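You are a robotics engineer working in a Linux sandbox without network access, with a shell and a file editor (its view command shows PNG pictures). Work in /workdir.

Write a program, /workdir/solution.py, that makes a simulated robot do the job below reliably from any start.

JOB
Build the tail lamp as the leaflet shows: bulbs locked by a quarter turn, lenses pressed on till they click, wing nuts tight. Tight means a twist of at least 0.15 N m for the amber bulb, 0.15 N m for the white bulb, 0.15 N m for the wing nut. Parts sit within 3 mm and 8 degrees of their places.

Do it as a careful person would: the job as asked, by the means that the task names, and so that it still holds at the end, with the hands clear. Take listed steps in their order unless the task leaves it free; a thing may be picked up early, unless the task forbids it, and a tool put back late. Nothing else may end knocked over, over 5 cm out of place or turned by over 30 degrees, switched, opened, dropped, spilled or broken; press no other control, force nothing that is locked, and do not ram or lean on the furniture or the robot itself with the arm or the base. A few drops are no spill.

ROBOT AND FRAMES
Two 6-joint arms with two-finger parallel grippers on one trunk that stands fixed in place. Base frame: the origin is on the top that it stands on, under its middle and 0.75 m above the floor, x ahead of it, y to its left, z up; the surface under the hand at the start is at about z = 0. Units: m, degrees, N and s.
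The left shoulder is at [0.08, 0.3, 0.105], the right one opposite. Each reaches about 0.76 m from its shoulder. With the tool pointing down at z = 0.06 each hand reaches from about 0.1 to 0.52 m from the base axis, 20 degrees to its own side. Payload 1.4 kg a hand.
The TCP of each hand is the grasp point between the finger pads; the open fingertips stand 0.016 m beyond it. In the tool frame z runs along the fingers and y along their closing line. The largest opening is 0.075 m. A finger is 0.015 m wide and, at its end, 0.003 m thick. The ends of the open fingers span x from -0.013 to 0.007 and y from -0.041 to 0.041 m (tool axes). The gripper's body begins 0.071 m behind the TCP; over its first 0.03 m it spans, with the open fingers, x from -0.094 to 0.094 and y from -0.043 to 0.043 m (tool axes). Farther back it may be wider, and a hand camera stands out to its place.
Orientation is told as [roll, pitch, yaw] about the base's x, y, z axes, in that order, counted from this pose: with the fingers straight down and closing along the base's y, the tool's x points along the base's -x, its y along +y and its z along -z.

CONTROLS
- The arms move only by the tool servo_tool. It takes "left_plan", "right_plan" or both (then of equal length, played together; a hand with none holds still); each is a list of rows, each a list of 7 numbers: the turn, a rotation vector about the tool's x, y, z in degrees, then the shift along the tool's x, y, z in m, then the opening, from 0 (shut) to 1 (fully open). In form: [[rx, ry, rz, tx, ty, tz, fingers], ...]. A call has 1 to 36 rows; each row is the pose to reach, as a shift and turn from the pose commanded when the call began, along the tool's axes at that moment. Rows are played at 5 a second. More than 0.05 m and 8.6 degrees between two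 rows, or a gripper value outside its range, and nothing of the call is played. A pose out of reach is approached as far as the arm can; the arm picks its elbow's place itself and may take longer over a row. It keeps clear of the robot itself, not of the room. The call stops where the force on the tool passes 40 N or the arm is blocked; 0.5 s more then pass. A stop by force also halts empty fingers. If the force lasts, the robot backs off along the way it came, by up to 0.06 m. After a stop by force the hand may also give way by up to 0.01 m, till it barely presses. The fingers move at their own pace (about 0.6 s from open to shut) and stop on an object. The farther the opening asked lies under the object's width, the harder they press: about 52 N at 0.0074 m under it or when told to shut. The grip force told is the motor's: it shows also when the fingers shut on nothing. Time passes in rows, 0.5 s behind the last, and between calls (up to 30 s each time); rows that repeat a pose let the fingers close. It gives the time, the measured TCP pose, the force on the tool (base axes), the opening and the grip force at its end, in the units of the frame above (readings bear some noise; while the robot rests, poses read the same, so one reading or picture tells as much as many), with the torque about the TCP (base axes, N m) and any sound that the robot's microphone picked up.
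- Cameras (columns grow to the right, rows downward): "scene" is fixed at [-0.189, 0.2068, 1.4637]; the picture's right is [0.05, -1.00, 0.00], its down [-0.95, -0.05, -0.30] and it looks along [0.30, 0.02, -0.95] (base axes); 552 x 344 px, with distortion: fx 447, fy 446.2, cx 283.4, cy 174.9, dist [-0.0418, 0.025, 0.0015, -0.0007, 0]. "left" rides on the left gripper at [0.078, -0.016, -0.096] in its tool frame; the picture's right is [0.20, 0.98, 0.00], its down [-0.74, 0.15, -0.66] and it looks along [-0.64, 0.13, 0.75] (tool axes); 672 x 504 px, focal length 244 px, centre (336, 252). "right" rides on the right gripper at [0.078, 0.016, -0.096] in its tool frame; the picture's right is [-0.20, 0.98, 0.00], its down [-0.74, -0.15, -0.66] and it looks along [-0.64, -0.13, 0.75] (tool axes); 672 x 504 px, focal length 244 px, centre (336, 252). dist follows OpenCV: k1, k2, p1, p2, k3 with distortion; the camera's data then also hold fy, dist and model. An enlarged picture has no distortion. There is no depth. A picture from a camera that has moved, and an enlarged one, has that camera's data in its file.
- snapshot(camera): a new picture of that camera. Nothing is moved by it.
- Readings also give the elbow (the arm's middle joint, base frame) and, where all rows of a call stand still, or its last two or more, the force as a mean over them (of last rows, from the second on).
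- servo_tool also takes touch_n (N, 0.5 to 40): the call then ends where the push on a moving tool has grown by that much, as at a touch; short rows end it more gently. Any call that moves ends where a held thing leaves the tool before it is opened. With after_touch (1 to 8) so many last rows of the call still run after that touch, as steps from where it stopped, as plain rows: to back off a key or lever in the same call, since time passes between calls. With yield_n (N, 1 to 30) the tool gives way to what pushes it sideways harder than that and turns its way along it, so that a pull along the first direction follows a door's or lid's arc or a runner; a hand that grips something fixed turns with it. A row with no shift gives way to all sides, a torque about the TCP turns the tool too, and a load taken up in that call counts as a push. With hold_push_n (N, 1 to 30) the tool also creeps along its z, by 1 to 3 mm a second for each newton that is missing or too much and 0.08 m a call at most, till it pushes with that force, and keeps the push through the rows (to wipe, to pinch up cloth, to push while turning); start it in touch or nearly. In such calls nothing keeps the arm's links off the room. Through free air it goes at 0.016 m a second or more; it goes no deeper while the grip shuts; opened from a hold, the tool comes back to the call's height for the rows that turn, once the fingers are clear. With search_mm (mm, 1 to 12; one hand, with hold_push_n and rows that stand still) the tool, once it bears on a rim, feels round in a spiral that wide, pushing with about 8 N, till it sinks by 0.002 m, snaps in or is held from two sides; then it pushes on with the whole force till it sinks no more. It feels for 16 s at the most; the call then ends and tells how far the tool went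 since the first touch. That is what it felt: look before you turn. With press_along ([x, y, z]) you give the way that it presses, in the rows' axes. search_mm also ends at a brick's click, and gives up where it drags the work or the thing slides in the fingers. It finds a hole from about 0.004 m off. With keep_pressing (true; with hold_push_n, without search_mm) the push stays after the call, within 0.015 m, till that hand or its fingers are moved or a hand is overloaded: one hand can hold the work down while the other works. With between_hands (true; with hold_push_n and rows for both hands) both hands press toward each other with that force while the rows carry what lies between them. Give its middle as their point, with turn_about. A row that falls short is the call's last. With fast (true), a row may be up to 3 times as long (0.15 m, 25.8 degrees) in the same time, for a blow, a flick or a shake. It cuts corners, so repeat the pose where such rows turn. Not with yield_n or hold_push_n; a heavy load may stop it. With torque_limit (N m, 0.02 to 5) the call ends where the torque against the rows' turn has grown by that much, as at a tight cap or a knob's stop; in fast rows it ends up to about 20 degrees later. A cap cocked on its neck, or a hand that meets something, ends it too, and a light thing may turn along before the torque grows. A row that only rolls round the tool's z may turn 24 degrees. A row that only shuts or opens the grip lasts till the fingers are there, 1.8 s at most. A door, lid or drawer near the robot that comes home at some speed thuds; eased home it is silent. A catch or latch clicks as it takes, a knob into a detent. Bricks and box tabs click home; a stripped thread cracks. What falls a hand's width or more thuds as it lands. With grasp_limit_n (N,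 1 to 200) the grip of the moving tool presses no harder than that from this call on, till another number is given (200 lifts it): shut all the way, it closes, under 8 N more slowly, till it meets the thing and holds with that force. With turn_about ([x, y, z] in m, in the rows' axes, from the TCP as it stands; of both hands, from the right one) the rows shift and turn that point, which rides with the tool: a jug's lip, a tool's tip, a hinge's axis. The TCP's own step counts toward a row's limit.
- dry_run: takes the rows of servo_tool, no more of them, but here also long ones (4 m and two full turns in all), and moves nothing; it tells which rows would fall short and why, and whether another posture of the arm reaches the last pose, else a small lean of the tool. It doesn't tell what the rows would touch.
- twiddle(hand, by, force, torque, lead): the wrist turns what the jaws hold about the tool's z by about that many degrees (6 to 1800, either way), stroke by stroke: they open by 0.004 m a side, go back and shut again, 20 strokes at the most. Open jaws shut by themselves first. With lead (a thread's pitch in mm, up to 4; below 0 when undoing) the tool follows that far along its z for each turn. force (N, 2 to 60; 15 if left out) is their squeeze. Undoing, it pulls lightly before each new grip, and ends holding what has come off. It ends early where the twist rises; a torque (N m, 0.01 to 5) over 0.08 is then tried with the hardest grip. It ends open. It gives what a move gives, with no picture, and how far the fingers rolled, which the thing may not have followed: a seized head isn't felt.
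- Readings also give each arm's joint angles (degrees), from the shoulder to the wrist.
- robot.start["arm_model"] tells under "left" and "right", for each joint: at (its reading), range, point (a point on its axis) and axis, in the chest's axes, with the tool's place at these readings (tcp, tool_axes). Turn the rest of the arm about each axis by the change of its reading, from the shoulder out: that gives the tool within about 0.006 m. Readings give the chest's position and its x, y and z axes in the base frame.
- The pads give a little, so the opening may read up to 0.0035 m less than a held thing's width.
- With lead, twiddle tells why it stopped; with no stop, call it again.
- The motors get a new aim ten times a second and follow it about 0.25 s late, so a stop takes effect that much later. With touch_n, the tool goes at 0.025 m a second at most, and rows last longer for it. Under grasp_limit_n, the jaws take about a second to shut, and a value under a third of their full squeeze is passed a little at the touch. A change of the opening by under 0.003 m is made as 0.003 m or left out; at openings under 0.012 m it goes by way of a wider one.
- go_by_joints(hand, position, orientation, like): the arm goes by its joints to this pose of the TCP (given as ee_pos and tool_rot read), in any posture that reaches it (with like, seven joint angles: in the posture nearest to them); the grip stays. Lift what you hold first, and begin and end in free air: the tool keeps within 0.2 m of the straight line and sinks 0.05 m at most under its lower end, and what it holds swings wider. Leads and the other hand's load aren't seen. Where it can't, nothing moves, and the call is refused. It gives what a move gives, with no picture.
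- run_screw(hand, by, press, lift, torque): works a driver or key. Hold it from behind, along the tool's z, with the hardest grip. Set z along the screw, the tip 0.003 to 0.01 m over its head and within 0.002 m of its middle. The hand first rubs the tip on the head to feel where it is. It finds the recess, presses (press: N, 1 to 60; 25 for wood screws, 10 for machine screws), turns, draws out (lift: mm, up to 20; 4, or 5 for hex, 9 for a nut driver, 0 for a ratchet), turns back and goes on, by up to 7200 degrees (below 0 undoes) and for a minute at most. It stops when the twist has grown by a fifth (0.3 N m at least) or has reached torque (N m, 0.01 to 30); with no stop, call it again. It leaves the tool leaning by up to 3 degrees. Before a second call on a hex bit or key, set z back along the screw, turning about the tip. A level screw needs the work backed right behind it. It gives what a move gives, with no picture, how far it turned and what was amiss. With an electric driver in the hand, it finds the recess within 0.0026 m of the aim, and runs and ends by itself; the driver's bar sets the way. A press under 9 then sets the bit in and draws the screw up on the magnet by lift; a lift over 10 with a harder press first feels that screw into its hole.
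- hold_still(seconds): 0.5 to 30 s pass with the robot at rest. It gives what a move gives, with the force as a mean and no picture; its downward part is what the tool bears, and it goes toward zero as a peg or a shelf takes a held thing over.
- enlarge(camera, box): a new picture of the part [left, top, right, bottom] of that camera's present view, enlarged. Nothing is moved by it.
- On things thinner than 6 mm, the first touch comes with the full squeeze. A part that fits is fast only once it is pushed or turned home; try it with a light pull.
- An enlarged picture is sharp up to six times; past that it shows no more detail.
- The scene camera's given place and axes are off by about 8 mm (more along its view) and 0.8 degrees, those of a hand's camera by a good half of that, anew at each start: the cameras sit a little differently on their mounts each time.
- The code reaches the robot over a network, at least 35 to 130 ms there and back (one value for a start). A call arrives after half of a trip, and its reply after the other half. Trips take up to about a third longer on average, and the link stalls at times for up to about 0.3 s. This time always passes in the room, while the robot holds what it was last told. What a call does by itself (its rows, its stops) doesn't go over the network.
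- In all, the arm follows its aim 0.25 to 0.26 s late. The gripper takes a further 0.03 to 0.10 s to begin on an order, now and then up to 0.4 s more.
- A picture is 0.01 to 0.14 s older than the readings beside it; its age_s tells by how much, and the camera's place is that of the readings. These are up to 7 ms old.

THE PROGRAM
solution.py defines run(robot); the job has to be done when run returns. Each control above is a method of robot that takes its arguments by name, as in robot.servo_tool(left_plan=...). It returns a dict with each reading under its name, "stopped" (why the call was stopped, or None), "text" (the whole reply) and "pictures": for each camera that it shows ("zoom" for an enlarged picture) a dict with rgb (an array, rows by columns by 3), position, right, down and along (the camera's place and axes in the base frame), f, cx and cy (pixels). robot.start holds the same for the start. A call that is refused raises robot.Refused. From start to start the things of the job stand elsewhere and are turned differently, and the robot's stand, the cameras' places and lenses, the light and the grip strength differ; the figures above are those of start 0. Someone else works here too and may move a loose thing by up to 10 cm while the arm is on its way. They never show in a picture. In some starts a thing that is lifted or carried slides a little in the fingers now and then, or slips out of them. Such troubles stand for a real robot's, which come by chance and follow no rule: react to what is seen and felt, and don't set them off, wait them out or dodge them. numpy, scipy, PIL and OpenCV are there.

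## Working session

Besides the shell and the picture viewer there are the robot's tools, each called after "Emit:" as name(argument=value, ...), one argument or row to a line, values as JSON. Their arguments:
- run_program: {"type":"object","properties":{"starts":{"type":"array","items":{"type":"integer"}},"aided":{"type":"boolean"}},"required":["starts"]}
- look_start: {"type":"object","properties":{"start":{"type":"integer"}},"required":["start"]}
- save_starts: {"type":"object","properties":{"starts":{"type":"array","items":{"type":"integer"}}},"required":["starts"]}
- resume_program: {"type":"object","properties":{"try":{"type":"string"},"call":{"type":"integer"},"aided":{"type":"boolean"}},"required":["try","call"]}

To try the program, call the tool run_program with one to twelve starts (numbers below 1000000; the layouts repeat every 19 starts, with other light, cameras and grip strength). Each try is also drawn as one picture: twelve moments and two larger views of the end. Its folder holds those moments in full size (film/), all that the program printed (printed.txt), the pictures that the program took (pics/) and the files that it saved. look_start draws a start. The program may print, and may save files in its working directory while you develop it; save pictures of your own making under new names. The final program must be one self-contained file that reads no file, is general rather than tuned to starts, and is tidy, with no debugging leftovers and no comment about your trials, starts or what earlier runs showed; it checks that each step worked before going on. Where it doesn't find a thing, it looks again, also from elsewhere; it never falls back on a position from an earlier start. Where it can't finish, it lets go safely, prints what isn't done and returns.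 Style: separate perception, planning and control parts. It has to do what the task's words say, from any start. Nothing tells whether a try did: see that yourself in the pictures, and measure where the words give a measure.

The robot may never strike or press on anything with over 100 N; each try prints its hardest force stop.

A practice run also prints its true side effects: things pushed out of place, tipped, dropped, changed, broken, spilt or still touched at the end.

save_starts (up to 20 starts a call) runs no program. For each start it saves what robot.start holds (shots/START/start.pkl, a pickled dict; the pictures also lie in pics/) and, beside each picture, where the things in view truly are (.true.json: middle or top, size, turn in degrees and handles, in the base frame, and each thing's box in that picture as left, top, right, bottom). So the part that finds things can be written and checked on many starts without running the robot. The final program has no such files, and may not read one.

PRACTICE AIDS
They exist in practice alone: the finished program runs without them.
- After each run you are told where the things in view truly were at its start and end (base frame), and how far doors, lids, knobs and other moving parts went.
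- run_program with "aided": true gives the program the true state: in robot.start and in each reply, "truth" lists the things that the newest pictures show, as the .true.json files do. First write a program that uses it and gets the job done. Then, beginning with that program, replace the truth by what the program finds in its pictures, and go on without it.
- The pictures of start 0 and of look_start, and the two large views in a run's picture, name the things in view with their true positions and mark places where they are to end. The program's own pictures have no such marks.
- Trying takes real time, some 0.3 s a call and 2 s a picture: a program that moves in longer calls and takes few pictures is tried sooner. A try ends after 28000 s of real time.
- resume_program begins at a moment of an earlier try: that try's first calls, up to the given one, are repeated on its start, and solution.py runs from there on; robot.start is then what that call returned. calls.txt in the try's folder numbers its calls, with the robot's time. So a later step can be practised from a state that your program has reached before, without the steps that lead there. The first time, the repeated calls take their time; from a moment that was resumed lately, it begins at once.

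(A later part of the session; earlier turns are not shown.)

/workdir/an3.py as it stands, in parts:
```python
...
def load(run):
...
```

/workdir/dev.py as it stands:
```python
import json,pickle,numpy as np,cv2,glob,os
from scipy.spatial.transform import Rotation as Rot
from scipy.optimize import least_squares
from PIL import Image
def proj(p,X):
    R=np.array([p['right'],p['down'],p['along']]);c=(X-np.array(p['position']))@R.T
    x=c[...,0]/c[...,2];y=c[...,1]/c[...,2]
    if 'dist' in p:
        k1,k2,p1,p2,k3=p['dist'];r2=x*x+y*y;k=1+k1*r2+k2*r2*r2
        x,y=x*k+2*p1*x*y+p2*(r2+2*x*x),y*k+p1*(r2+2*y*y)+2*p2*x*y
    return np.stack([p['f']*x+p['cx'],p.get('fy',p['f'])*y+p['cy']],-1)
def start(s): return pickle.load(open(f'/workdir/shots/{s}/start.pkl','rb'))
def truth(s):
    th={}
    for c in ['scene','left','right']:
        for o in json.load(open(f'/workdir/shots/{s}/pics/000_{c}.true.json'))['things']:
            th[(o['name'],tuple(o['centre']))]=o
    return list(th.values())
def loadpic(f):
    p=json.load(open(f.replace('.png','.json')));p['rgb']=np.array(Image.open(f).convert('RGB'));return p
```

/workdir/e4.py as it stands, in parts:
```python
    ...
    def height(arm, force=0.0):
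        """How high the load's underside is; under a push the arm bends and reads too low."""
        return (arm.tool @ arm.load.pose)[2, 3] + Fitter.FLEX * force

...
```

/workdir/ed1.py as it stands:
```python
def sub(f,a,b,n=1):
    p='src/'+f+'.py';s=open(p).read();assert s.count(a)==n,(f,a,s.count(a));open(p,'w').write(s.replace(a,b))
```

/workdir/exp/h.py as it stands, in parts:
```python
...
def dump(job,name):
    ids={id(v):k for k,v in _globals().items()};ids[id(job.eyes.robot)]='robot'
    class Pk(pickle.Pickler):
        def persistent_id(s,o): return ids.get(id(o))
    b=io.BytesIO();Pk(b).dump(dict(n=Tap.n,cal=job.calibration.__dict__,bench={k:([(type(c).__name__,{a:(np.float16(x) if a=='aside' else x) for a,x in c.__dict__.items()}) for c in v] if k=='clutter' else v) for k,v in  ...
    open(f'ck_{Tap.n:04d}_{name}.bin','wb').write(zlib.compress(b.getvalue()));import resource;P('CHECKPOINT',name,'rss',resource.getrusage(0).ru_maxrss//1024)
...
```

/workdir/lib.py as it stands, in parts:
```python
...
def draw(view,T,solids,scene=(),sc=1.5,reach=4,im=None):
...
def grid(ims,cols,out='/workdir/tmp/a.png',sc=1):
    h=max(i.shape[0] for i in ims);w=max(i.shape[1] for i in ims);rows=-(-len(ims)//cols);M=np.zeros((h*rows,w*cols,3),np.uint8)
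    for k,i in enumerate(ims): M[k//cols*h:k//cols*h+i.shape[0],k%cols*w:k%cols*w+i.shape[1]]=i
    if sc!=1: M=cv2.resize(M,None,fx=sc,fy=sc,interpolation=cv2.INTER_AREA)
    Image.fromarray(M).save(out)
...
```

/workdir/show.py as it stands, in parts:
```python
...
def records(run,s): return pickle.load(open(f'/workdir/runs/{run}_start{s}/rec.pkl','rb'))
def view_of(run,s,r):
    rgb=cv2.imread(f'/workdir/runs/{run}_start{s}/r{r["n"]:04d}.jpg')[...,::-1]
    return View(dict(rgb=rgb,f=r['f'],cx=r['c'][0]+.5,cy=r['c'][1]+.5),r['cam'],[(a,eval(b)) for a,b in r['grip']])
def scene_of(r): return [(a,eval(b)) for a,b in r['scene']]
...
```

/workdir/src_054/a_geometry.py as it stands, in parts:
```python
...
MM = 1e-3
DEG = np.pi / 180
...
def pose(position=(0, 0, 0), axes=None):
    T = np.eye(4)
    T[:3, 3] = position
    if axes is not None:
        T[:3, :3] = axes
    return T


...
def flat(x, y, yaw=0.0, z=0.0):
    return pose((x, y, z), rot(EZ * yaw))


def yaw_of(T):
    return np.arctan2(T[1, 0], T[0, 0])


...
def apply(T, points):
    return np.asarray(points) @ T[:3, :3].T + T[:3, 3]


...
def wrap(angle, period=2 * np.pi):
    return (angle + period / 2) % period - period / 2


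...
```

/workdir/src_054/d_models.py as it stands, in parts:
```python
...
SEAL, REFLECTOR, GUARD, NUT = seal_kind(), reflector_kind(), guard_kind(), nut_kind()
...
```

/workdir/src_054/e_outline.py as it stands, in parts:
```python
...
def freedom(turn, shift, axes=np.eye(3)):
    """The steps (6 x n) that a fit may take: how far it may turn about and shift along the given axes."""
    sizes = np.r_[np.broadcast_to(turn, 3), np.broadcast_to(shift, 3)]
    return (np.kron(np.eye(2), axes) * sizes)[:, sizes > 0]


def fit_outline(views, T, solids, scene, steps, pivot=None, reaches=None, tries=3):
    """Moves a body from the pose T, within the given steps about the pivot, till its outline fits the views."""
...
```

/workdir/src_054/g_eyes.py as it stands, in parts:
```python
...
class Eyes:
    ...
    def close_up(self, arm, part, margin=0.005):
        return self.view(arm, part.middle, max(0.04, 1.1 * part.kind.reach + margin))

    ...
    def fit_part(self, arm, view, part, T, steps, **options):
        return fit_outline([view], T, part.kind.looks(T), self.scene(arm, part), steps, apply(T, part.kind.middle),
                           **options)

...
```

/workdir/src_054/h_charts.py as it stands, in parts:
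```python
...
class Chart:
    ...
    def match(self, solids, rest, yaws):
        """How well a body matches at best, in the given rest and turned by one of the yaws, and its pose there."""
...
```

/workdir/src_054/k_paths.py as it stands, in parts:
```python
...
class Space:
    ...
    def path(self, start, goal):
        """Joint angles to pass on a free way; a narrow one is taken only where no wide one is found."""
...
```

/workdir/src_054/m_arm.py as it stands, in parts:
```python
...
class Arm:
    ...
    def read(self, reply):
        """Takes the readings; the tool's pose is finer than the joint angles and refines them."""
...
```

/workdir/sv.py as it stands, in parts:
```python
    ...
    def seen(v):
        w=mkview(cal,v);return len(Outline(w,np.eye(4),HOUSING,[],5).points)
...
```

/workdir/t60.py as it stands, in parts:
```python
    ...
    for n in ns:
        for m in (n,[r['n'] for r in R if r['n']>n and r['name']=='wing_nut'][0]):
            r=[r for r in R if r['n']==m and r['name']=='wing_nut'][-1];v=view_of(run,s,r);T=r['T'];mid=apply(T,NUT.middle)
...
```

```bash
cd /workdir && cat lib.py | head -60; cat > t84.py <<'E'
from show import *
import time
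run,s,n=sys.argv[1],sys.argv[2],int(sys.argv[3])
R=[r for r in records(run,s) if r['n']==n and r['name']=='wing_nut'];r=R[0];ims=[]
for yaw in range(0,180,15):
    v=view_of(run,s,r);T=r['T']@flat(0,0,yaw*DEG);t=time.time()
    f=fit_outline([v],T,eval(r['solids']),scene_of(r),r['steps'],r['pivot'])
    print(yaw,f.count,round(f.score,2),round(f.evidence,2),np.round(f.step*np.array([57.3]*3+[1e3]*3),1)[2:],round(time.time()-t,2))
    im=v.rgb.copy();draw(v,f.pose,eval(r['solids']),scene_of(r),1,im=im);cv2.putText(im,f'{yaw} {f.score:.2f}',(3,18),0,.6,(255,0,255),2);ims.append(im)
grid(ims,4,sc=.6)
E
python3 t84.py 054 94 1117
```

```text
import glob,pickle,json,time,sys
for _f in sorted(glob.glob('/workdir/src/*.py')): exec(compile(open(_f).read(),_f,'exec'))
from dev import start,truth,loadpic
from PIL import Image
np.set_printoptions(precision=2,suppress=True,linewidth=170)
K6=np.array([57.3]*3+[1e3]*3)
def draw(view,T,solids,scene=(),sc=1.5,reach=4,im=None):
    if im is None: im=cv2.resize(view.rgb.astype(np.uint8),None,fx=sc,fy=sc,interpolation=cv2.INTER_CUBIC)
    o=Outline(view,T,solids,scene,4)
    if len(o.points):
        d,w=o.edges(reach)
        for p,e,t in zip(o.pixels,d,w):
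            q=(p+.5)*sc-.5
            cv2.circle(im,(int(q[0]*4),int(q[1]*4)),4,(0,0,255) if t>.3 and abs(e)<1.5 else (255,0,0),-1,shift=2)
    return im
def grid(ims,cols,out='/workdir/tmp/a.png',sc=1):
    h=max(i.shape[0] for i in ims);w=max(i.shape[1] for i in ims);rows=-(-len(ims)//cols);M=np.zeros((h*rows,w*cols,3),np.uint8)
    for k,i in enumerate(ims): M[k//cols*h:k//cols*h+i.shape[0],k%cols*w:k%cols*w+i.shape[1]]=i
    if sc!=1: M=cv2.resize(M,None,fx=sc,fy=sc,interpolation=cv2.INTER_AREA)
    Image.fromarray(M).save(out)
def truth_housing(tr):
    s=[o for o in tr if o['name']=='lens seal'][0]
    return flat(*s['centre'][:2],np.radians(s['yaw']+90))@pose((-.125,-.115,0))
def scatter(x,y,c,title='',size=(500,400)):
    im=np.full((size[1],size[0],3),255,np.uint8);x,y,c=map(np.asarray,(x,y,c))
    def ax(v,n):
        lo,hi=v.min(),v.max();st=10**np.floor(np.log10((hi-lo)/2.5));st*=5 if (hi-lo)/st>15 else 2 if (hi-lo)/st>8 else 1
        return (lambda u:(35+(u-lo)/(hi-lo)*(n-50))),np.arange(np.ceil(lo/st)*st,hi,st)
    fx,tx=ax(x,size[0]);fy,ty=ax(y,size[1]);H=size[1]
    for t in tx: cv2.line(im,(int(fx(t)),0),(int(fx(t)),H),(220,)*3);cv2.putText(im,f'{t:g}',(int(fx(t))-10,H-5),0,.4,0)
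    for t in ty: cv2.line(im,(0,H-int(fy(t))),(size[0],H-int(fy(t))),(220,)*3);cv2.putText(im,f'{t:g}',(0,H-int(fy(t))),0,.4,0)
    col=cv2.applyColorMap(np.uint8((c-c.min())/(np.ptp(c)+1e-9)*255)[:,None],cv2.COLORMAP_JET)[:,0,::-1]
    for a,b,k in zip(fx(x),fy(y),col): cv2.circle(im,(int(a),H-int(b)),2,k.tolist(),-1)
    cv2.putText(im,f'{title} [{c.min():.3g},{c.max():.3g}]',(40,14),0,.45,0);return im
0 99 0.46 1.64 [-3.2  0.1 -0.3  0. ] 0.11
15 99 0.47 1.74 [-18.    0.1  -0.3   0. ] 0.11
30 97 0.44 1.41 [-18.6  -0.2   0.5  -0.3] 0.1
45 125 0.39 1.03 [27.  -0.  -0.4  0.5] 0.11
60 115 0.28 -0.23 [-5.8  1.  -2.2  2.2] 0.11
75 116 0.28 -0.26 [-20.1   1.   -2.2   2.2] 0.11
90 120 0.3 0.0 [-27.1   0.6  -1.3   1.3] 0.11
105 122 0.25 -0.6 [ 3.7  0.3 -0.5  2.8] 0.11
120 122 0.25 -0.6 [-9.3  0.3 -0.5  2.8] 0.11
135 101 0.26 -0.43 [27.2  0.1 -0.1  2.5] 0.11
150 121 0.3 -0.03 [-23.4  -0.2   0.2   0.5] 0.11
165 98 0.28 -0.24 [14.8  0.5 -0.7  2.9] 0.1
```

View /workdir/tmp/a.png

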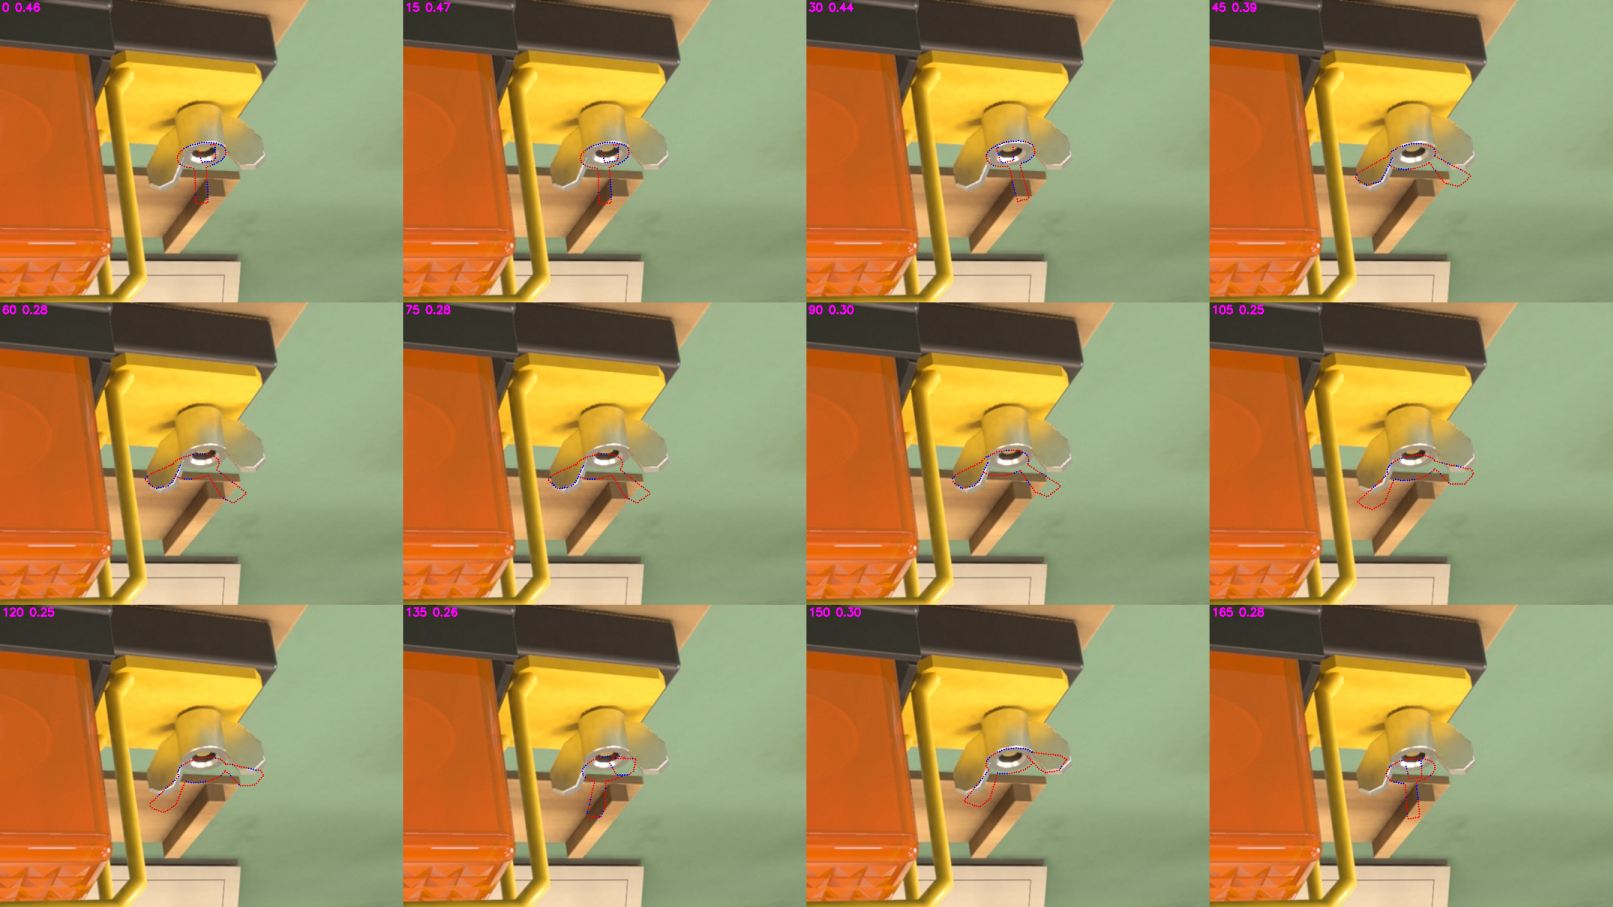

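```bash
cd /workdir && cat > t85.py <<'E'
from show import *
import time,re,os
out=[]
for d in sorted(glob.glob('runs/051_start*')+glob.glob('runs/054_start*')+glob.glob('runs/047_start*')):
    run,s=re.match(r'runs/(\d+)_start(\d+)',d).groups()
    if not os.path.exists(d+'/rec.pkl'): continue
    log=open(d+'/out.txt').read().split('\n')
    mh={int(l.split()[0]):'mh' for l in log if ' measure_heading ' in l and 'wing nut' in l}
    mh.update({int(l.split()[0]):'in' for l in log if ' inspect ' in l and 'wing nut' in l and '->' in l})
    R=records(run,s);seen=set()
    for r in R:
        if r['name']=='wing_nut' and r['n'] in mh and r['n'] not in seen:
            seen.add(r['n']);best=max((x for x in R if x['n']==r['n'] and x['name']=='wing_nut'),key=lambda x:x['score'])
            out.append((run,s,mh[r['n']],r,best))
print(len(out),sum(o[2]=='in' for o in out))
pickle.dump(out,open('tmp/nuts.pkl','wb'))
sc=np.array([o[4]['score'] for o in out if o[2]=='mh']);print(np.percentile(sc,[0,2,5,10,25,50,75]))
sc=np.array([o[4]['score'] for o in out if o[2]=='in']);print(np.percentile(sc,[0,2,5,10,25,50,75]))
E
python3 t85.py; python3 show.py 054 94 3 0.7 1046-1079
```

```text
714 63
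[0.29 0.47 0.58 0.61 0.65 0.72 0.77]
[0.4  0.42 0.47 0.48 0.61 0.65 0.71]
6
```

View /workdir/tmp/a.png

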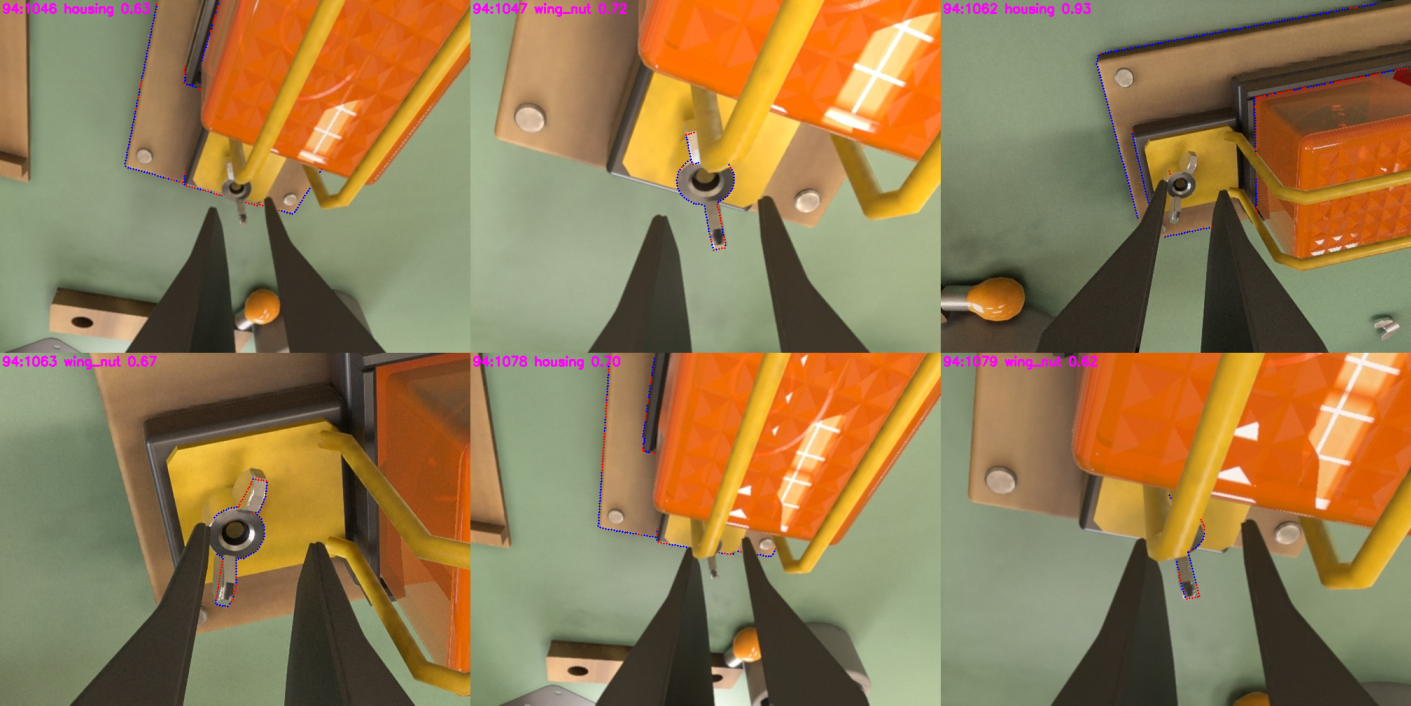

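```bash
cd /workdir && cat > t86.py <<'E'
from show import *
import time
from multiprocessing import Pool
D=pickle.load(open('tmp/nuts.pkl','rb'))
def work(o):
    run,s,k,r,best=o;v=view_of(run,s,r);sc=scene_of(r);so=eval(r['solids'])
    steps=freedom((0,0,8*DEG),(.7*MM,.7*MM,MM));res=[];t=time.time()
    for h in ((0,) if k=='mh' else (-2*MM,0,2*MM)):
        for yaw in range(0,180,15):
            T=r['T']@flat(0,0,yaw*DEG,h);f=fit_outline([v],T,so,sc,steps,apply(T,NUT.middle),tries=1)
            d=(yaw_of(f.pose)-yaw_of(best['out'])+np.pi/2)%np.pi-np.pi/2
            res.append((yaw,h/MM,d/DEG,(f.pose[2,3]-best['out'][2,3])/MM,f.count,f.score,f.evidence))
    return run,s,k,r['n'],best['score'],np.array(res),time.time()-t
if __name__=='__main__':
    with Pool(2) as p: out=p.map(work,D,8)
    pickle.dump(out,open('tmp/nutfits.pkl','wb'));print(np.mean([o[-1] for o in out]))
E
time OMP_NUM_THREADS=1 OPENBLAS_NUM_THREADS=1 python3 t86.py
cat > t87.py <<'E'
import pickle,numpy as np
out=pickle.load(open('tmp/nutfits.pkl','rb'))
for kind in('mh','in'):
    M=[]
    for run,s,k,n,score,res,t in out:
        if k!=kind: continue
        ok=np.abs(res[:,2])<15;b=res[:,6].argmax()
        good=res[ok,6].max() if ok.any() else -9;bad=res[np.abs(res[:,2])>25,6].max()
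        M.append(good-bad)
        if good-bad<.2: print(kind,run,s,n,'score %.2f'%score,'good %.2f bad %.2f'%(good,bad),np.round(res[b,2:],2))
    print(kind,len(M),np.percentile(M,[0,2,5,10,25,50]).round(2))
E
python3 t87.py
```

```text
0.4699115923472813
mh 047 76 842 score 0.48 good 1.17 bad 1.02 [-15.58   0.54  58.     0.55   1.92]
mh 047 78 924 score 0.39 good 1.78 bad 3.65 [ 26.63  -0.76 120.     0.63   3.65]
mh 051 89 1226 score 0.39 good 1.09 bad 3.37 [ 27.59  -0.14 107.     0.63   3.37]
mh 051 91 1021 score 0.29 good 0.80 bad 0.76 [-3.38e+00 -5.00e-02  1.03e+02  3.80e-01  8.00e-01]
mh 051 95 1133 score 0.40 good 0.85 bad 4.57 [ 63.61  -0.15 116.     0.72   4.57]
mh 051 98 1099 score 0.38 good 0.57 bad 2.23 [-2.231e+01 -1.000e-02  1.080e+02  7.200e-01  4.390e+00]
mh 054 94 1100 score 0.45 good 1.33 bad 3.41 [-6.139e+01 -1.100e-01  1.170e+02  6.200e-01  3.410e+00]
mh 054 94 1125 score 0.39 good 0.82 bad 3.57 [-78.89   0.14 122.     0.62   3.57]
mh 054 94 1149 score 0.45 good 0.77 bad 2.84 [-44.73   0.24 122.     0.56   2.84]
mh 054 94 1174 score 0.47 good 2.52 bad 2.65 [-2.819e+01  2.000e-02  1.200e+02  5.400e-01  2.650e+00]
mh 054 94 1228 score 0.34 good 0.27 bad 3.04 [-32.3   -0.49  97.     0.61   3.04]
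mh 651 [-3.71  0.49  1.13  1.39  1.9   2.56]
in 047 71 851 score 0.45 good 1.51 bad 1.67 [ 67.79  -0.35 122.     0.45   1.67]
in 047 71 881 score 0.41 good 1.38 bad 1.81 [ 67.48   0.28 123.     0.46   1.81]
in 054 94 1141 score 0.50 good 1.58 bad 2.86 [-57.72  -0.34 124.     0.56   2.86]
in 054 94 1166 score 0.47 good 1.61 bad 2.41 [-62.01  -0.57 124.     0.52   2.41]
in 63 [-1.28 -0.71 -0.11  0.6   1.52  2.02]
real	2m49.872s
user	5m34.643s
sys	0m0.761s
```

```bash
cd /workdir && python3 - <<'E'
import pickle,numpy as np
np.set_printoptions(precision=2,suppress=True,linewidth=200)
out=pickle.load(open('tmp/nutfits.pkl','rb'));D=pickle.load(open('tmp/nuts.pkl','rb'))
rows=[]
for (run,s,k,n,score,res,t),d in zip(out,D):
    if k=='in':
        b=res[:,6].argmax();rows.append((d[4]['out'][2,3]*1e3,d[4]['out'][2,3]*1e3+res[b,3],score,res[b,5]))
rows=np.array(rows);print(np.sort(rows[:,0]));print(np.sort(rows[:,1]));print(np.sort(rows[:,3]))
d=[res[res[:,6].argmax(),2] for (run,s,k,n,score,res,t) in out if k=='mh' and score>.5];print(np.percentile(np.abs(d),[50,90,99,100]))
E
grep -n 'def holds' -A10 src/d_models.py; grep -n 'def wrap\|def yaw_of\|def flat' -A4 src/a_geometry.py
```

```text
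[32.93 35.16 35.28 35.31 35.37 35.37 35.38 35.4  35.45 35.45 35.46 35.47 35.48 35.5  35.5  35.5  35.51 35.52 35.53 35.54 35.54 35.54 35.57 35.58 35.58 35.59 35.59 35.59 35.6  35.63 35.64 35.64 35.64
 35.67 35.67 35.69 35.72 35.76 35.78 35.87 35.91 35.92 35.95 36.14 36.24 36.3  36.47 36.51 36.52 36.55 36.62 36.75 36.81 36.89 36.93 37.05 37.25 37.25 37.33 37.34 37.63 37.76 41.07]
[34.57 34.77 34.81 34.83 34.85 34.86 34.88 34.9  34.92 34.93 34.95 34.97 35.   35.04 35.07 35.08 35.09 35.1  35.12 35.16 35.21 35.33 35.37 35.37 35.41 35.45 35.46 35.47 35.49 35.51 35.53 35.62 35.65
 35.73 35.73 35.87 35.98 36.03 36.03 36.04 36.07 36.16 36.18 36.19 36.22 36.28 36.3  36.36 36.47 36.51 36.53 36.89 36.92 37.16 37.29 37.46 37.54 37.77 37.78 37.86 37.91 38.23 39.96]
[0.44 0.45 0.46 0.47 0.51 0.52 0.53 0.55 0.55 0.56 0.56 0.58 0.58 0.59 0.59 0.59 0.61 0.62 0.62 0.62 0.63 0.63 0.63 0.63 0.63 0.63 0.64 0.64 0.64 0.64 0.65 0.65 0.65 0.65 0.65 0.65 0.65 0.66 0.66
 0.66 0.67 0.67 0.67 0.67 0.7  0.71 0.71 0.71 0.72 0.72 0.73 0.76 0.77 0.77 0.77 0.81 0.82 0.87 0.87 0.87 0.88 0.91 0.91]
[ 0.05  0.28  2.88 11.69]
301:    def holds(self, T, height, fast):
302-        """Whether a part seen in this pose sits here, at most so high over its home.
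303-
304-        Where it was heard or felt to lock, the picture need not agree as closely.
305-        """
306-        middle, leniency = apply(T, self.kind.middle) - self.kind.middle - (0, self.y, self.home), 1 + fast
307-        return (norm(middle[:2]) < 3 * MM * leniency and middle[2] < height * leniency
308-                and tilt_of(T) < min(8 * DEG, 0.004 / self.kind.reach) * leniency)
309-
310-
311-SEATS = [
48:def flat(x, y, yaw=0.0, z=0.0):
49-    return pose((x, y, z), rot(EZ * yaw))
50-
51-
52:def yaw_of(T):
53-    return np.arctan2(T[1, 0], T[0, 0])
54-
55-
56-def inv(T):
--
93:def wrap(angle, period=2 * np.pi):
94-    return (angle + period / 2) % period - period / 2
95-
96-
97-def tilt_of(T):
```

```bash
cd /workdir && cat > e13.py <<'E'
from ed1 import sub
sub('g_eyes','''    def measure_heading(self, arm, part):
        """Measures how a part on its stud is turned; gives by how much that differs from what was thought."""
        steps = freedom((0, 0, 9 * DEG), (0.7 * MM, 0.7 * MM, MM))
        fit = self.fit_part(arm, self.close_up(arm, part), part, part.pose, steps)
        turn = fit.step[2] * (fit.score > self.GOOD)
''','''    def fit_on_stud(self, arm, view, part, doubt):
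        """The best fit of a nut on its stud, at any heading and within some doubt of its height."""
        steps, levels = freedom((0, 0, 8 * DEG), (0.7 * MM, 0.7 * MM, MM)), round(doubt / (1.5 * MM))
        guesses = [part.pose @ flat(0, 0, yaw * DEG, level * 2 * MM)
                   for yaw in range(-90, 90, 15) for level in range(-levels, levels + 1)]
        return max((self.fit_part(arm, view, part, T, steps, tries=1) for T in guesses), key=lambda fit: fit.evidence)

    def measure_heading(self, arm, part):
        """Measures how a nut on its stud is turned; gives by how much that differs from what was thought."""
        fit = self.fit_on_stud(arm, self.close_up(arm, part), part, 0)
        turn = wrap(yaw_of(fit.pose) - yaw_of(part.pose), np.pi) * (fit.score > self.GOOD)
''')
sub('g_eyes','''        steps, headings = freedom((turn, turn, turn * bool(part.kind.folds)), doubt), [0]
        if part.kind is NUT:
            steps, headings = freedom((0, 0, 8 * DEG), (0.7 * MM, 0.7 * MM, doubt)), range(0, 180, 15)
        fit = max((self.fit_part(arm, view, part, part.pose @ flat(0, 0, yaw * DEG), steps) for yaw in headings),
                  key=lambda fit: fit.evidence)
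''','''        if part.kind is NUT:
            fit = self.fit_on_stud(arm, view, part, doubt)
        else:
            fit = self.fit_part(arm, view, part, part.pose, freedom((turn, turn, turn * bool(part.kind.folds)), doubt))
''')
E
python3 e13.py && cat src/m_arm.py src/l_routes.py
```

```text
# ======================================================================================
# Control: one soft arm
# ======================================================================================

class Interrupted(Trouble):
    """The robot ended a move early."""


class Arm:
    """Moves an arm in true joint angles.

    The robot is only told shifts, so the aim of the motors is kept here. A joint rests short of its aim by
    its friction; that slack is learnt and added to every move. A force is made by aiming beyond the contact.
    """

    STIFFNESS = np.array([80.0, 80.0, 80.0, 17.0, 17.0, 17.0])
    FRICTION = np.array([0.6, 1.3, 1.0, 0.8, 0.7, 0.8]) * DEG
    TAP_GAIN = np.array([0.42, 0.6, 0.6, 0.42, 0.42, 0.42])
    EASE, HELD_UP = 0.25 * DEG, 4 * DEG

    def __init__(self, robot, side, calibration):
        self.robot, self.side, self.calibration = robot, side, calibration
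        self.friction = {way: self.FRICTION.copy() for way in (-1, 1)}
        self.opening = FULL_OPENING
        self.correction = np.eye(4)
        self.load, self.snapped = None, False
        self.read(robot.start)
        self.aim, self.aim_known = self.reading.copy(), False

    # ---- state

    def read(self, reply):
        """Takes the readings; the tool's pose is finer than the joint angles and refines them."""
        angles = np.delete(reply[self.side + "_joint angles"], 2)
        q = (angles - JOINT_ZERO) * JOINT_SIGN[self.side] * DEG
        tool = pose(np.subtract(reply[self.side + "_ee_pos"], self.calibration.feet[self.side]),
                    Rotation.from_euler("xyz", reply[self.side + "_tool_rot"], degrees=True).as_matrix() @ TOOL_DOWN)
        scale = np.array([1, 1, 1, 10, 10, 10])
        J, error = jacobian(q) * scale[:, None], difference(tool, chain(q)[0]) * scale
        self.reading = q + np.linalg.solve(J.T @ J + np.eye(6), J.T @ error)
        self.width = reply[self.side + "_width"]
        self.force = np.array(reply[self.side + "_ft_force"])
        self.torque = np.array(reply[self.side + "_torque"])
        self.snapped |= "snap" in reply.get("text", "").partition("heard")[2]

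    @property
    def foot(self):
        return self.correction @ self.calibration.foot(self.side)

    @property
    def joints(self):
        return self.calibration.true_joints(self.side, self.reading, self.aim)

    @property
    def tool(self):
        return self.foot @ chain(self.joints)[0]

    @property
    def slack(self):
        return self.aim - self.motor_angles(self.joints)

    def motor_angles(self, q):
        return q - self.calibration.joint_error(self.side, q)

    def joints_for(self, tools):
        return solve_chain(inv(self.foot) @ tools)

    def jacobian(self, point=None):
        return np.kron(np.eye(2), self.foot[:3, :3]) @ jacobian(self.joints, point)

    # ---- aims

    def take_aim(self):
        """Sets the motors' aim to a known one, where the arm stands."""
        if self.aim_known:
            return
        aim = np.clip(self.reading, JOINT_LOW + DEG, JOINT_HIGH - DEG)
        tool = chain(aim)[0]
        try:
            self.read(self.robot.go_by_joints(
                hand=self.side, position=(tool[:3, 3] + self.calibration.feet[self.side]).tolist(),
                orientation=Rotation.from_matrix(tool[:3, :3] @ TOOL_DOWN).as_euler("xyz", degrees=True).tolist()))
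            self.aim, self.aim_known = aim, True
        except self.robot.Refused:
            pass

    def rows_through(self, aims, pace, turn):
        """The aims of the rows that lead through these aims, easing in and out."""
        corners = np.vstack([self.aim, aims])
        fine = np.vstack([corners[:1]] + [np.linspace(a, b, 9)[1:] for a, b in zip(corners, corners[1:])])
        T = chain(fine)[0]
        turned = norm(rotvec(T[1:, :3, :3] @ T[:-1, :3, :3].transpose(0, 2, 1)))
        moved = np.maximum(norm(np.diff(T[:, :3, 3], axis=0)), 0.2 * np.abs(np.diff(fine, axis=0)).max(1))
        run = np.r_[0, np.cumsum(np.maximum(moved / pace, turned / turn) + 1e-9)]
        count = int(np.ceil(run[-1])) + (run[-1] > 2)
        steps = np.ones(count)
        steps[[0, -1]] = 0.5
        at = np.cumsum(steps) / steps.sum() * run[-1]
        return np.stack([np.interp(at, run, column) for column in fine.T], 1)

    def play(self, rows, **options):
        """Plays one row for each aim."""
        rows = np.clip(rows, JOINT_LOW + 0.3 * DEG, JOINT_HIGH - 0.3 * DEG)
        for first in range(0, len(rows), 20):
            part = rows[first:first + 20]
            steps = inv(chain(self.aim)[0]) @ chain(part)[0]
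            plan = np.c_[rotvec(steps) / DEG, steps[:, :3, 3], np.full(len(part), self.opening / FULL_OPENING)]
            try:
                reply = self.robot.servo_tool(**{self.side + "_plan": plan.tolist()}, **options)
            except self.robot.Refused as refusal:
                raise Trouble(str(refusal)) from refusal
            self.read(reply)
            self.aim = np.array(part[-1])
            if reply["stopped"] or "out of reach" in reply["text"]:
                self.aim, self.aim_known = self.reading.copy(), False
                raise Interrupted(reply["stopped"]) if reply["stopped"] else Trouble("the arm could not follow")

    def steer(self, aims, pace=0.03, turn=7 * DEG, rest=1, **options):
        rows = self.rows_through(np.atleast_2d(aims), pace, turn)
        self.play(np.vstack([rows] + [rows[-1]] * rest), **options)

    def grip(self, opening, force=200):
        self.opening = float(np.clip(opening, 0, FULL_OPENING))
        self.play([self.aim] * 3, grasp_limit_n=force)

    def relax(self):
        """Takes all push off the joints."""
        self.steer(self.motor_angles(self.joints), pace=0.012)

    # ---- moves

    def friction_toward(self, way):
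        return np.where(way > 0, self.friction[1], -self.friction[-1])

    def learn_friction(self, way, moved):
        slack = self.slack
        for sign in (-1, 1):
            usable = (way == sign) & (moved * sign > 0.1 * DEG) & (slack * sign > 0.2 * DEG) & (slack * sign < 2.4 * DEG)
            self.friction[sign][usable] += 0.6 * (slack * sign - self.friction[sign])[usable]

    def follow(self, path, pace=0.03, turn=7 * DEG, rest=1, free=True, **options):
        """Moves through the joint angles of a path, leading each joint by its friction.

        A move through free air also tells that friction, and must not end held up by something.
        """
        start = anchor = last = self.joints
        slack, way, aims = self.slack, np.zeros(6), []
        for q in path:
            going = np.abs(q - anchor) > 0.15 * DEG
            turning = going & (np.sign(q - anchor) != way)
            way, anchor = np.where(going, np.sign(q - anchor), way), np.where(going, q, anchor)
            if turning.any():
                start = np.where(turning, last, start)
                slack = np.where(turning, self.friction_toward(way), slack)
                aims.append(self.motor_angles(last) + np.where(turning, 0.8, 1) * slack)
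            aims.append(self.motor_angles(q) + slack)
            last = q
        self.steer(aims, pace, turn, rest, **options)
        if free and self.aim_known:
            if np.abs(self.slack).max() > self.HELD_UP:
                raise Trouble(f"the {self.side} hand met something")
            self.learn_friction(way, self.joints - start)

    def line_to(self, goal, step=0.006):
        """Joint angles along the straight way of the tool to a pose."""
        start = self.tool
        change = difference(goal, start)
        count = int(max(norm(change[3:]) / step, norm(change[:3]) / (4 * DEG))) + 1
        path = self.joints_for(np.array([nudged(start, change * k / count) for k in range(1, count + 1)]))
        if np.isnan(path).any() or np.abs(np.diff(np.vstack([self.joints, path]), axis=0)).max() > 25 * DEG:
            raise Trouble("the way is out of reach")
        return path

    def glide(self, goal, pace=0.012, **options):
        self.follow(self.line_to(goal), pace, **options)

    def tap(self, change, extra=0.0):
        """Turns joints by less than they would slip by themselves, with one short pulse; it leaves them at ease."""
        way = np.sign(change)
        ease = np.clip(np.where(way != 0, way, self.aim - self.reading), -self.EASE, self.EASE)
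        pulse = (1.35 * self.friction_toward(way) + way * extra + change / self.TAP_GAIN - ease) * (way != 0)
        step = jacobian(self.reading) @ pulse
        pulse /= max(1, norm(step[:3]) / (7 * DEG), norm(step[3:]) / 0.04)
        self.play(self.reading + ease + np.outer((0, 1, 0), pulse))

    def settle(self, goal, point=(0, 0, 0), tolerance=0.4 * MM, height=1.2 * MM, heading=1.0 * DEG, tries=10):
        """Brings a point that rides with the tool to where it lies when the tool is at the goal.

        The heavy joints make coarser steps, so the wrist makes up for what they leave over.
        """
        scale = np.array([1 / (2 * DEG), 1 / (2 * DEG), 1 / heading, 1 / tolerance, 1 / tolerance, 1 / height])
        extra = np.zeros((6, 2))
        for attempt in range(tries + 1):
            error = difference(goal @ pose(point), self.tool @ pose(point)) * scale
            there = max(norm(error[3:5]), np.abs(error).max()) < 1
            if attempt == tries or (there and np.abs(self.aim - self.reading).max() < 2 * self.EASE):
                return there
            J, change = self.jacobian(point) * scale[:, None], np.zeros(6)
            for joints in () if there else ([3, 4, 5], [1, 3, 4, 5], [1, 2, 3, 4, 5], [0, 1, 2, 3, 4, 5]):
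                change[joints] = np.linalg.lstsq(J[:, joints], error, rcond=None)[0]
                if np.abs(error - J @ change).max() < 0.7:
                    break
            if np.abs(change).max() > 25 * DEG:
                raise Trouble("the arm is far from where it should be")
            if np.abs(change).max() > 1.3 * DEG:
                self.follow([self.joints + change], 0.006)
                continue
            change[np.abs(change * norm(J.T)) < 0.3] = 0
            before, slot = self.joints, (np.arange(6), (change > 0).astype(int))
            self.tap(change, extra[slot])
            short = np.abs(change) - np.sign(change) * (self.joints - before)
            extra[slot] = np.clip(extra[slot] + 0.7 * short / self.TAP_GAIN, -0.8 * DEG, 1.5 * DEG)


# ======================================================================================
# Planning: grasps, and stops on the way where one grasp will not do
# ======================================================================================

@dataclass
class Hop:
    """One carry: an arm takes a part with a grasp and brings it to a pose, which may be its seat."""
    part: Thing
    arm: object
    grasp: Grasp
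    source: np.ndarray
    target: np.ndarray
    final: bool
    cost: float

    @property
    def start(self):
        return self.source @ self.grasp.tool


@dataclass
class Shove:
    """The shut fingers push a part along the table, from where no hand can take it."""
    RUN = 0.048

    part: Thing
    arm: object
    start: np.ndarray
    along: np.ndarray
    run_up: float
    hover: float
    frees: bool
    cost: float


class Planner:
    HOVER, LIFT = 0.035, 0.017
    STEP, TILT = 7.5 * DEG, 9 * DEG
    HOP_COST = 6.0

    def __init__(self, bench, calibration, arms):
        self.bench, self.calibration, self.arms = bench, calibration, arms

    def supposing(self, without, *added):
        return Planner(self.bench.changed(without, *added), self.calibration, self.arms)

    def other(self, arm):
        return self.arms[SIDES[1 - SIDES.index(arm.side)]]

    def blocks(self, *without):
        return self.bench.blocks(*without) + self.calibration.fixed_blocks()

    def space(self, arm, *without, alone=False):
        """The room of an arm as it is now; alone leaves out the other arm."""
        load = arm.load
        balls = load and np.c_[apply(load.pose, load.part.kind.balls[:, :3]), load.part.kind.balls[:, 3]]
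        blocks = self.blocks(load and load.part, *without) + ([] if alone else arm_blocks(self.other(arm)))
        return Space(arm, blocks, max(arm.width, arm.opening), balls)

    @staticmethod
    def posture_costs(space, tools, rise=HOVER):
        """What speaks against standing at each tool pose and coming down to it; infinite where it cannot be."""
        raised = tools + pose(EZ * rise) - np.eye(4)
        low, high = space.arm.joints_for(tools), space.arm.joints_for(raised)
        room = np.minimum(space.room(low), space.room(high))
        costs, gap, least = np.full(len(tools), np.inf), np.full(len(tools), -1.0), 0.5 * MM
        able = np.flatnonzero((room > 2.5 * DEG) & (tools[:, 2, 2] < -0.5))
        if len(able):
            gap[able] = space.gaps(low[able], 0.006)
            able = able[gap[able] > least]
        if len(able):
            able = able[space.gaps((low[able] + high[able]) / 2, 0.006) > least]
            costs[able] = (2.5 * (1 + tools[able, 2, 2]) + np.exp(-room[able] / (6 * DEG))
                           + np.exp(-gap[able] / 0.002) + 0.1 * low[able, 5] ** 2)
        return costs

    def grasp_table(self, part, placings, seat=None, cramped=False):
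        """For each placing of a part, each arm and each grasp: the cost, and the twin pose that has it."""
        kind, blocks, arms = part.kind, self.blocks(part), list(self.arms.values())
        twins = [kind.twins(T) for T in placings]
        everyone = np.vstack(twins)
        costs = np.full((len(everyone), len(arms), len(kind.grasps)), np.inf)
        for (side, arm), (index, grasp) in itertools.product(enumerate(arms), enumerate(kind.grasps)):
            if seat is None or grasp.fitting:
                opening, rise = (seat.release, seat.approach - seat.rest) if seat else (grasp.opening, self.HOVER)
                space = Space(arm, blocks, opening, cramped=cramped)
                costs[:, side, index] = self.posture_costs(space, everyone @ grasp.tool, rise) + grasp.cost / 2
        split = np.split(costs, np.cumsum([len(some) for some in twins])[:-1])
        return np.array([some.min(0) for some in split]), np.array([t[some.argmin(0)] for t, some in zip(twins, split)])

    def can_take(self, part):
        return np.isfinite(self.grasp_table(part, [part.pose])[0]).any()

    def free_spots(self, part, count):
        """Places on the table, between the arms and well clear of all else."""
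        base = self.calibration.base
        spots = apply(base, [(x, y, 0.01) for x in np.arange(0.12, 0.46, 0.02) for y in np.arange(-0.5, 0.51, 0.02)])
        clear = np.min([piece.distance(spots) for piece in self.blocks(part)], 0) - min(part.kind.reach, 0.05)
        ranges = np.array([norm(spots - self.calibration.foot(side)[:3, 3]) for side in SIDES])
        merit = (np.minimum(clear, 0.05) - 0.15 * np.abs(ranges - 0.33).max(0) - 0.05 * norm(spots)
                 - 10 * (clear < 0.018))
        chosen = []
        while len(chosen) < count and merit.max() > -5:
            chosen.append(spots[merit.argmax()])
            merit[norm(spots - chosen[-1]) < 0.065] = -10
        return chosen

    def stops(self, part):
        """Ever longer lists of poses in which the part can be put down on the way."""
        kind, blocks = part.kind, self.blocks(part) + [block(0.065, 0.165, 0, 0.1)]
        for count in (5, 14, 40):
            found = [flat(*spot[:2]) @ T for spot in self.free_spots(part, count) for rest in kind.stops
                     for T in kind.headings(rest, 30 * DEG)]
            found = [T for T in found if Thing(kind, T).gap_to(blocks) > 0.012]
            if found:
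                yield found

    def route(self, part, seat=None, failed=(), cramped=False):
        """The first hop of the cheapest way of a part to a seat, or else to any free place; None if there is none.

        An arm and a grasp cost more at the places where they have failed.
        """
        kind, arms = part.kind, list(self.arms.values())

        def cheapest(costs, targets, final):
            placing, side, index = np.unravel_index(costs.argmin(), costs.shape)
            return Hop(part, arms[side], kind.grasps[index], sources[side, index], targets[placing, side, index],
                       final, costs.min())

        def table(placings, **options):
            costs, poses = self.grasp_table(part, placings, **options)
            for hop in (move for move in failed if isinstance(move, Hop) and move.part.kind is kind):
                near = norm(np.array(placings)[:, None, :3, 3] - [hop.source[:3, 3], hop.target[:3, 3]]).min(1) < 0.04
                costs[near, arms.index(hop.arm)] += [2.5 if grasp is hop.grasp else 1.0 for grasp in kind.grasps]
            return costs, poses

        (take,), (sources,) = table([part.pose], cramped=cramped)
        if not np.isfinite(take).any():
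            return None
        if seat:
            fit, goals = table(seat.goals(), seat=seat)
            if np.isfinite(take + fit).any():
                return cheapest(take + fit, goals, True)
        for stops in self.stops(part):
            put, poses = table(stops)
            get = table([kind.settled(T) for T in stops])[0] if len(kind.stops) > 1 else put
            onward = (get + fit.min(0)).min((1, 2)) if seat else np.zeros(len(stops))
            onward = np.minimum(onward, self.HOP_COST + (get + (put + onward[:, None, None]).min(0)).min((1, 2)))
            total = take + put + onward[:, None, None] + self.HOP_COST
            if np.isfinite(total).any():
                return cheapest(total, poses, False)
        return None

    def shove(self, part, done, failed):
        """The best push that brings a part into the open, undoes no earlier one and is unlike those that failed."""
        kind, blocks, options = part.kind, self.blocks(part), []
        tilts = [np.eye(3)] + [rot(rot(EZ * k * 60 * DEG) @ EX * tilt * DEG) for k in range(6) for tilt in (15, 30)]
        axes = [tilt @ tool_axes(yaw) for tilt in tilts for yaw in np.arange(12) * 30 * DEG]
        spots = apply(part.pose, kind.balls[:, :3]) - part.middle
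        done, failed = ([move for move in moves if isinstance(move, Shove) and move.part.kind is kind]
                        for moves in (done, failed))
        run_up, hover = max(0.012, 0.8 * part.middle[2]), max(self.HOVER, 2 * part.middle[2] + self.LIFT + 0.003)
        for heading in np.arange(24) * 15 * DEG:
            along = rot(EZ * heading) @ EX
            if min(part.gap_to(blocks, along * run) for run in (0.01, 0.03, 0.05, 0.07)) < min(part.gap_to(blocks) - MM, 0.004):
                continue
            tip = part.middle * (1, 1, 0) - along * ((kind.balls[:, 3] - spots @ along).max() + run_up) + EZ * 0.004
            starts = np.array([pose(tip - R[:, 2] * FINGERTIP, R) for R in axes])
            moved = Thing(kind, shifted(part.pose, along * Shove.RUN))
            frees = self.supposing(part, moved).can_take(moved)
            outcome = (4 * (not frees) - 50 * min(moved.gap_to(blocks), 0.04)
                       + 3 * sum(max(0, -along @ shove.along) for shove in done)
                       + 1.5 * sum(along @ shove.along > 0.9 for shove in failed))
            for arm in self.arms.values():
                costs = self.posture_costs(Space(arm, self.blocks(), 0.0), starts, hover) + outcome
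                for run in np.array([0.5, 1]) * (run_up + Shove.RUN):
                    costs += self.posture_costs(Space(arm, blocks, 0.0), starts + pose(along * run) - np.eye(4), hover) / 2
                options.append(Shove(part, arm, starts[costs.argmin()], along, run_up, hover, frees, costs.min()))
        return min((shove for shove in options if shove.cost < np.inf), key=lambda shove: shove.cost, default=None)

    @staticmethod
    def over_housing(part):
        return part.gap_to([block(0.032, 0.14, FLOOR, 0.2)]) < 0

    def hindrances(self, seat, parts):
        """Loose things that lie over the housing, or that no hand could take once the seat is filled."""
        later = self.supposing(None, Thing(seat.kind, flat(0, seat.y, 0, seat.home), True))
        return [other for other in self.bench.loose()
                if other not in parts and (self.over_housing(other) or not later.can_take(other))]

    def moves(self, seat, done, failed):
        """What might be done next for a seat, the best first; None for what cannot be done."""
        parts, moved = self.bench.loose(seat.kind), [move.part for move in done]
        parts = [part for part in parts if self.over_housing(part)] or parts
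        for other in self.hindrances(seat, parts):
            if other not in moved:
                yield self.route(other, None, failed)
        yield min(filter(None, (self.route(part, seat, failed) for part in parts)), key=lambda hop: hop.cost, default=None)
        for part, other in itertools.product(parts, self.bench.loose()):
            near = min(norm(other.middle - part.middle), norm(other.middle - EY * seat.y)) < other.kind.reach + 0.11
            if near and other is not part and other not in moved and self.supposing(other).route(part, seat):
                yield self.route(other, None, failed)
        shoves = [shove for shove in (self.shove(part, done, failed) for part in parts) if shove]
        yield from (shove for shove in shoves if shove.frees)
        if len(failed) < 4 or not shoves:
            yield from (self.route(part, seat, failed, cramped=True) for part in parts)
        yield from shoves

    def next_move(self, seat, done, failed):
        return next(filter(None, self.moves(seat, done, failed)), None)

    def stop_for(self, arm):
        """Where an arm can put down what it holds."""
        load = arm.load
        for stops in itertools.chain(self.stops(load.part), [[load.origin]]):
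            twins = np.vstack([load.part.kind.twins(T) for T in stops])
            costs = self.posture_costs(Space(arm, self.blocks(load.part), load.grasp.opening), twins @ load.grasp.tool)
            if np.isfinite(costs).any():
                return twins[costs.argmin()]
        raise Trouble(f"there is no room to put down the {load.part.kind.name}")

    def stance(self, tools, opening, *without):
        """The arm and the one of these tool poses that suit each other best."""
        arms = list(self.arms.values())
        costs = np.array([self.posture_costs(Space(arm, self.blocks(*without), opening), np.array(tools), self.LIFT)
                          for arm in arms])
        if not np.isfinite(costs).any():
            raise Trouble("no hand can get there")
        side, index = np.unravel_index(costs.argmin(), costs.shape)
        return arms[side], tools[index]

    def stroke(self, part, wanted):
        """The arm that turns a standing part farthest clockwise, and the tool's poses along that turn.

        The tool tilts away from the housing's middle, and may lean over from one turning grasp to the next.
        """
        grasps, blocks, count, options = part.kind.turning_grasps, self.blocks(part), round(2 * np.pi / self.STEP), []
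        tilt = np.r_[-self.TILT * part.pose[1, 3] / STUDS[0], np.zeros(5)]
        tools = np.array([[nudged(part.pose @ flat(0, 0, -k * self.STEP) @ grasp.tool @ pose(EZ * 0.012), tilt)
                           @ pose(EZ * -0.012) for k in range(count)] for grasp in grasps])
        leaning = np.abs(np.arange(len(grasps))[:, None] - np.arange(len(grasps)))
        leaning = np.where(leaning > 1, np.inf, leaning)
        for arm in self.arms.values():
            shut, opened = (np.array([self.posture_costs(Space(arm, blocks, width), row, rise) for row in tools])
                            for width, rise in ((grasps[0].width, 0.0), (grasps[0].opening, self.LIFT)))
            for first in range(0, count, count // (part.kind.folds or count)):
                spent, ways = opened[:, first], [[tool] for tool in tools[:, first]]
                for steps in range(1, round(wanted / self.STEP) + 1):
                    at, before = (first + steps) % count, (spent + leaning).argmin(1)
                    spent = (spent + leaning).min(1) + shut[:, at] / 4
                    if not np.isfinite(spent).any():
                        break
                    ways = [ways[index] + [tool] for index, tool in zip(before, tools[:, at])]
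                    total = spent + opened[:, at]
                    options.append((total.min() - 3 * steps, arm, ways[total.argmin()]))
        cost, arm, way = min(options, key=lambda option: option[0], default=(np.inf, None, None))
        if not np.isfinite(cost):
            raise Trouble(f"no hand can turn the {part.kind.name}")
        return arm, np.array(way)

    def outlooks(self, arm, point, distances=(0.08, 0.11, 0.15, 0.2), leans=(0, -0.25, 0.3, 0.6), like=None):
        """Joint angles from which the arm's camera sees a point beyond its fingertips, best first."""
        axes = [(tool_axes(yaw, lean), lean) for yaw in np.arange(24) * 15 * DEG for lean in leans]
        tools = np.array([pose(point - distance * R[:, 2], R) for distance in distances for R, _ in axes])
        costs = np.array([1.5 * max(lean, 0) + 4 * distance for distance in distances for _, lean in axes])
        space, q = self.space(arm, alone=True), arm.joints_for(tools)
        able = np.flatnonzero(space.room(q) > 4 * DEG)
        if len(able):
            able = able[space.gaps(q[able]) > Space.TRAVEL_GAP]
        roll = q[able, 5] - (0 if like is None else like[5])
        return q[able[np.argsort(costs[able] + 0.3 * np.abs(roll))]]

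    def varied_outlooks(self, arm, point, count):
        """A few outlooks on a point that differ as much as can be."""
        q, chosen = self.outlooks(arm, point, (0.11, 0.14, 0.2), (0, 0.35, 0.7)), [0]
        while len(chosen) < min(count, len(q)):
            chosen.append(norm((q[:, None] - q[chosen]) * (1, 1, 1, 1, 1, 0.5)).min(1).argmax())
        return sorted(q[chosen], key=lambda joints: joints[5]) if len(q) else []

    def elbow_room(self, arm, joints, other_joints):
        """How far an arm stays from the other one when they have these joint angles."""
        centres, radii, _ = self.space(arm).body(joints[None])
        return min((piece.distance(centres) - radii).min() for piece in arm_blocks(self.other(arm), other_joints))

    def parking(self, arm, other_goal):
        """Joint angles with the hand drawn in and turned away, that leave the other arm room at its goal."""
        outward = 1 if arm.side == "left" else -1
        q = np.array([perch(outward * swing * DEG, radius, 0.16) for swing in (60, 80, 40, 100, 120, 20)
                      for radius in (0.17, 0.14, 0.24, 0.3)])
        left_over = [self.elbow_room(self.other(arm), other_goal, joints) for joints in q]
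        return q[np.minimum(self.space(arm, alone=True).gaps(q, 0.04), left_over).argmax()]
```

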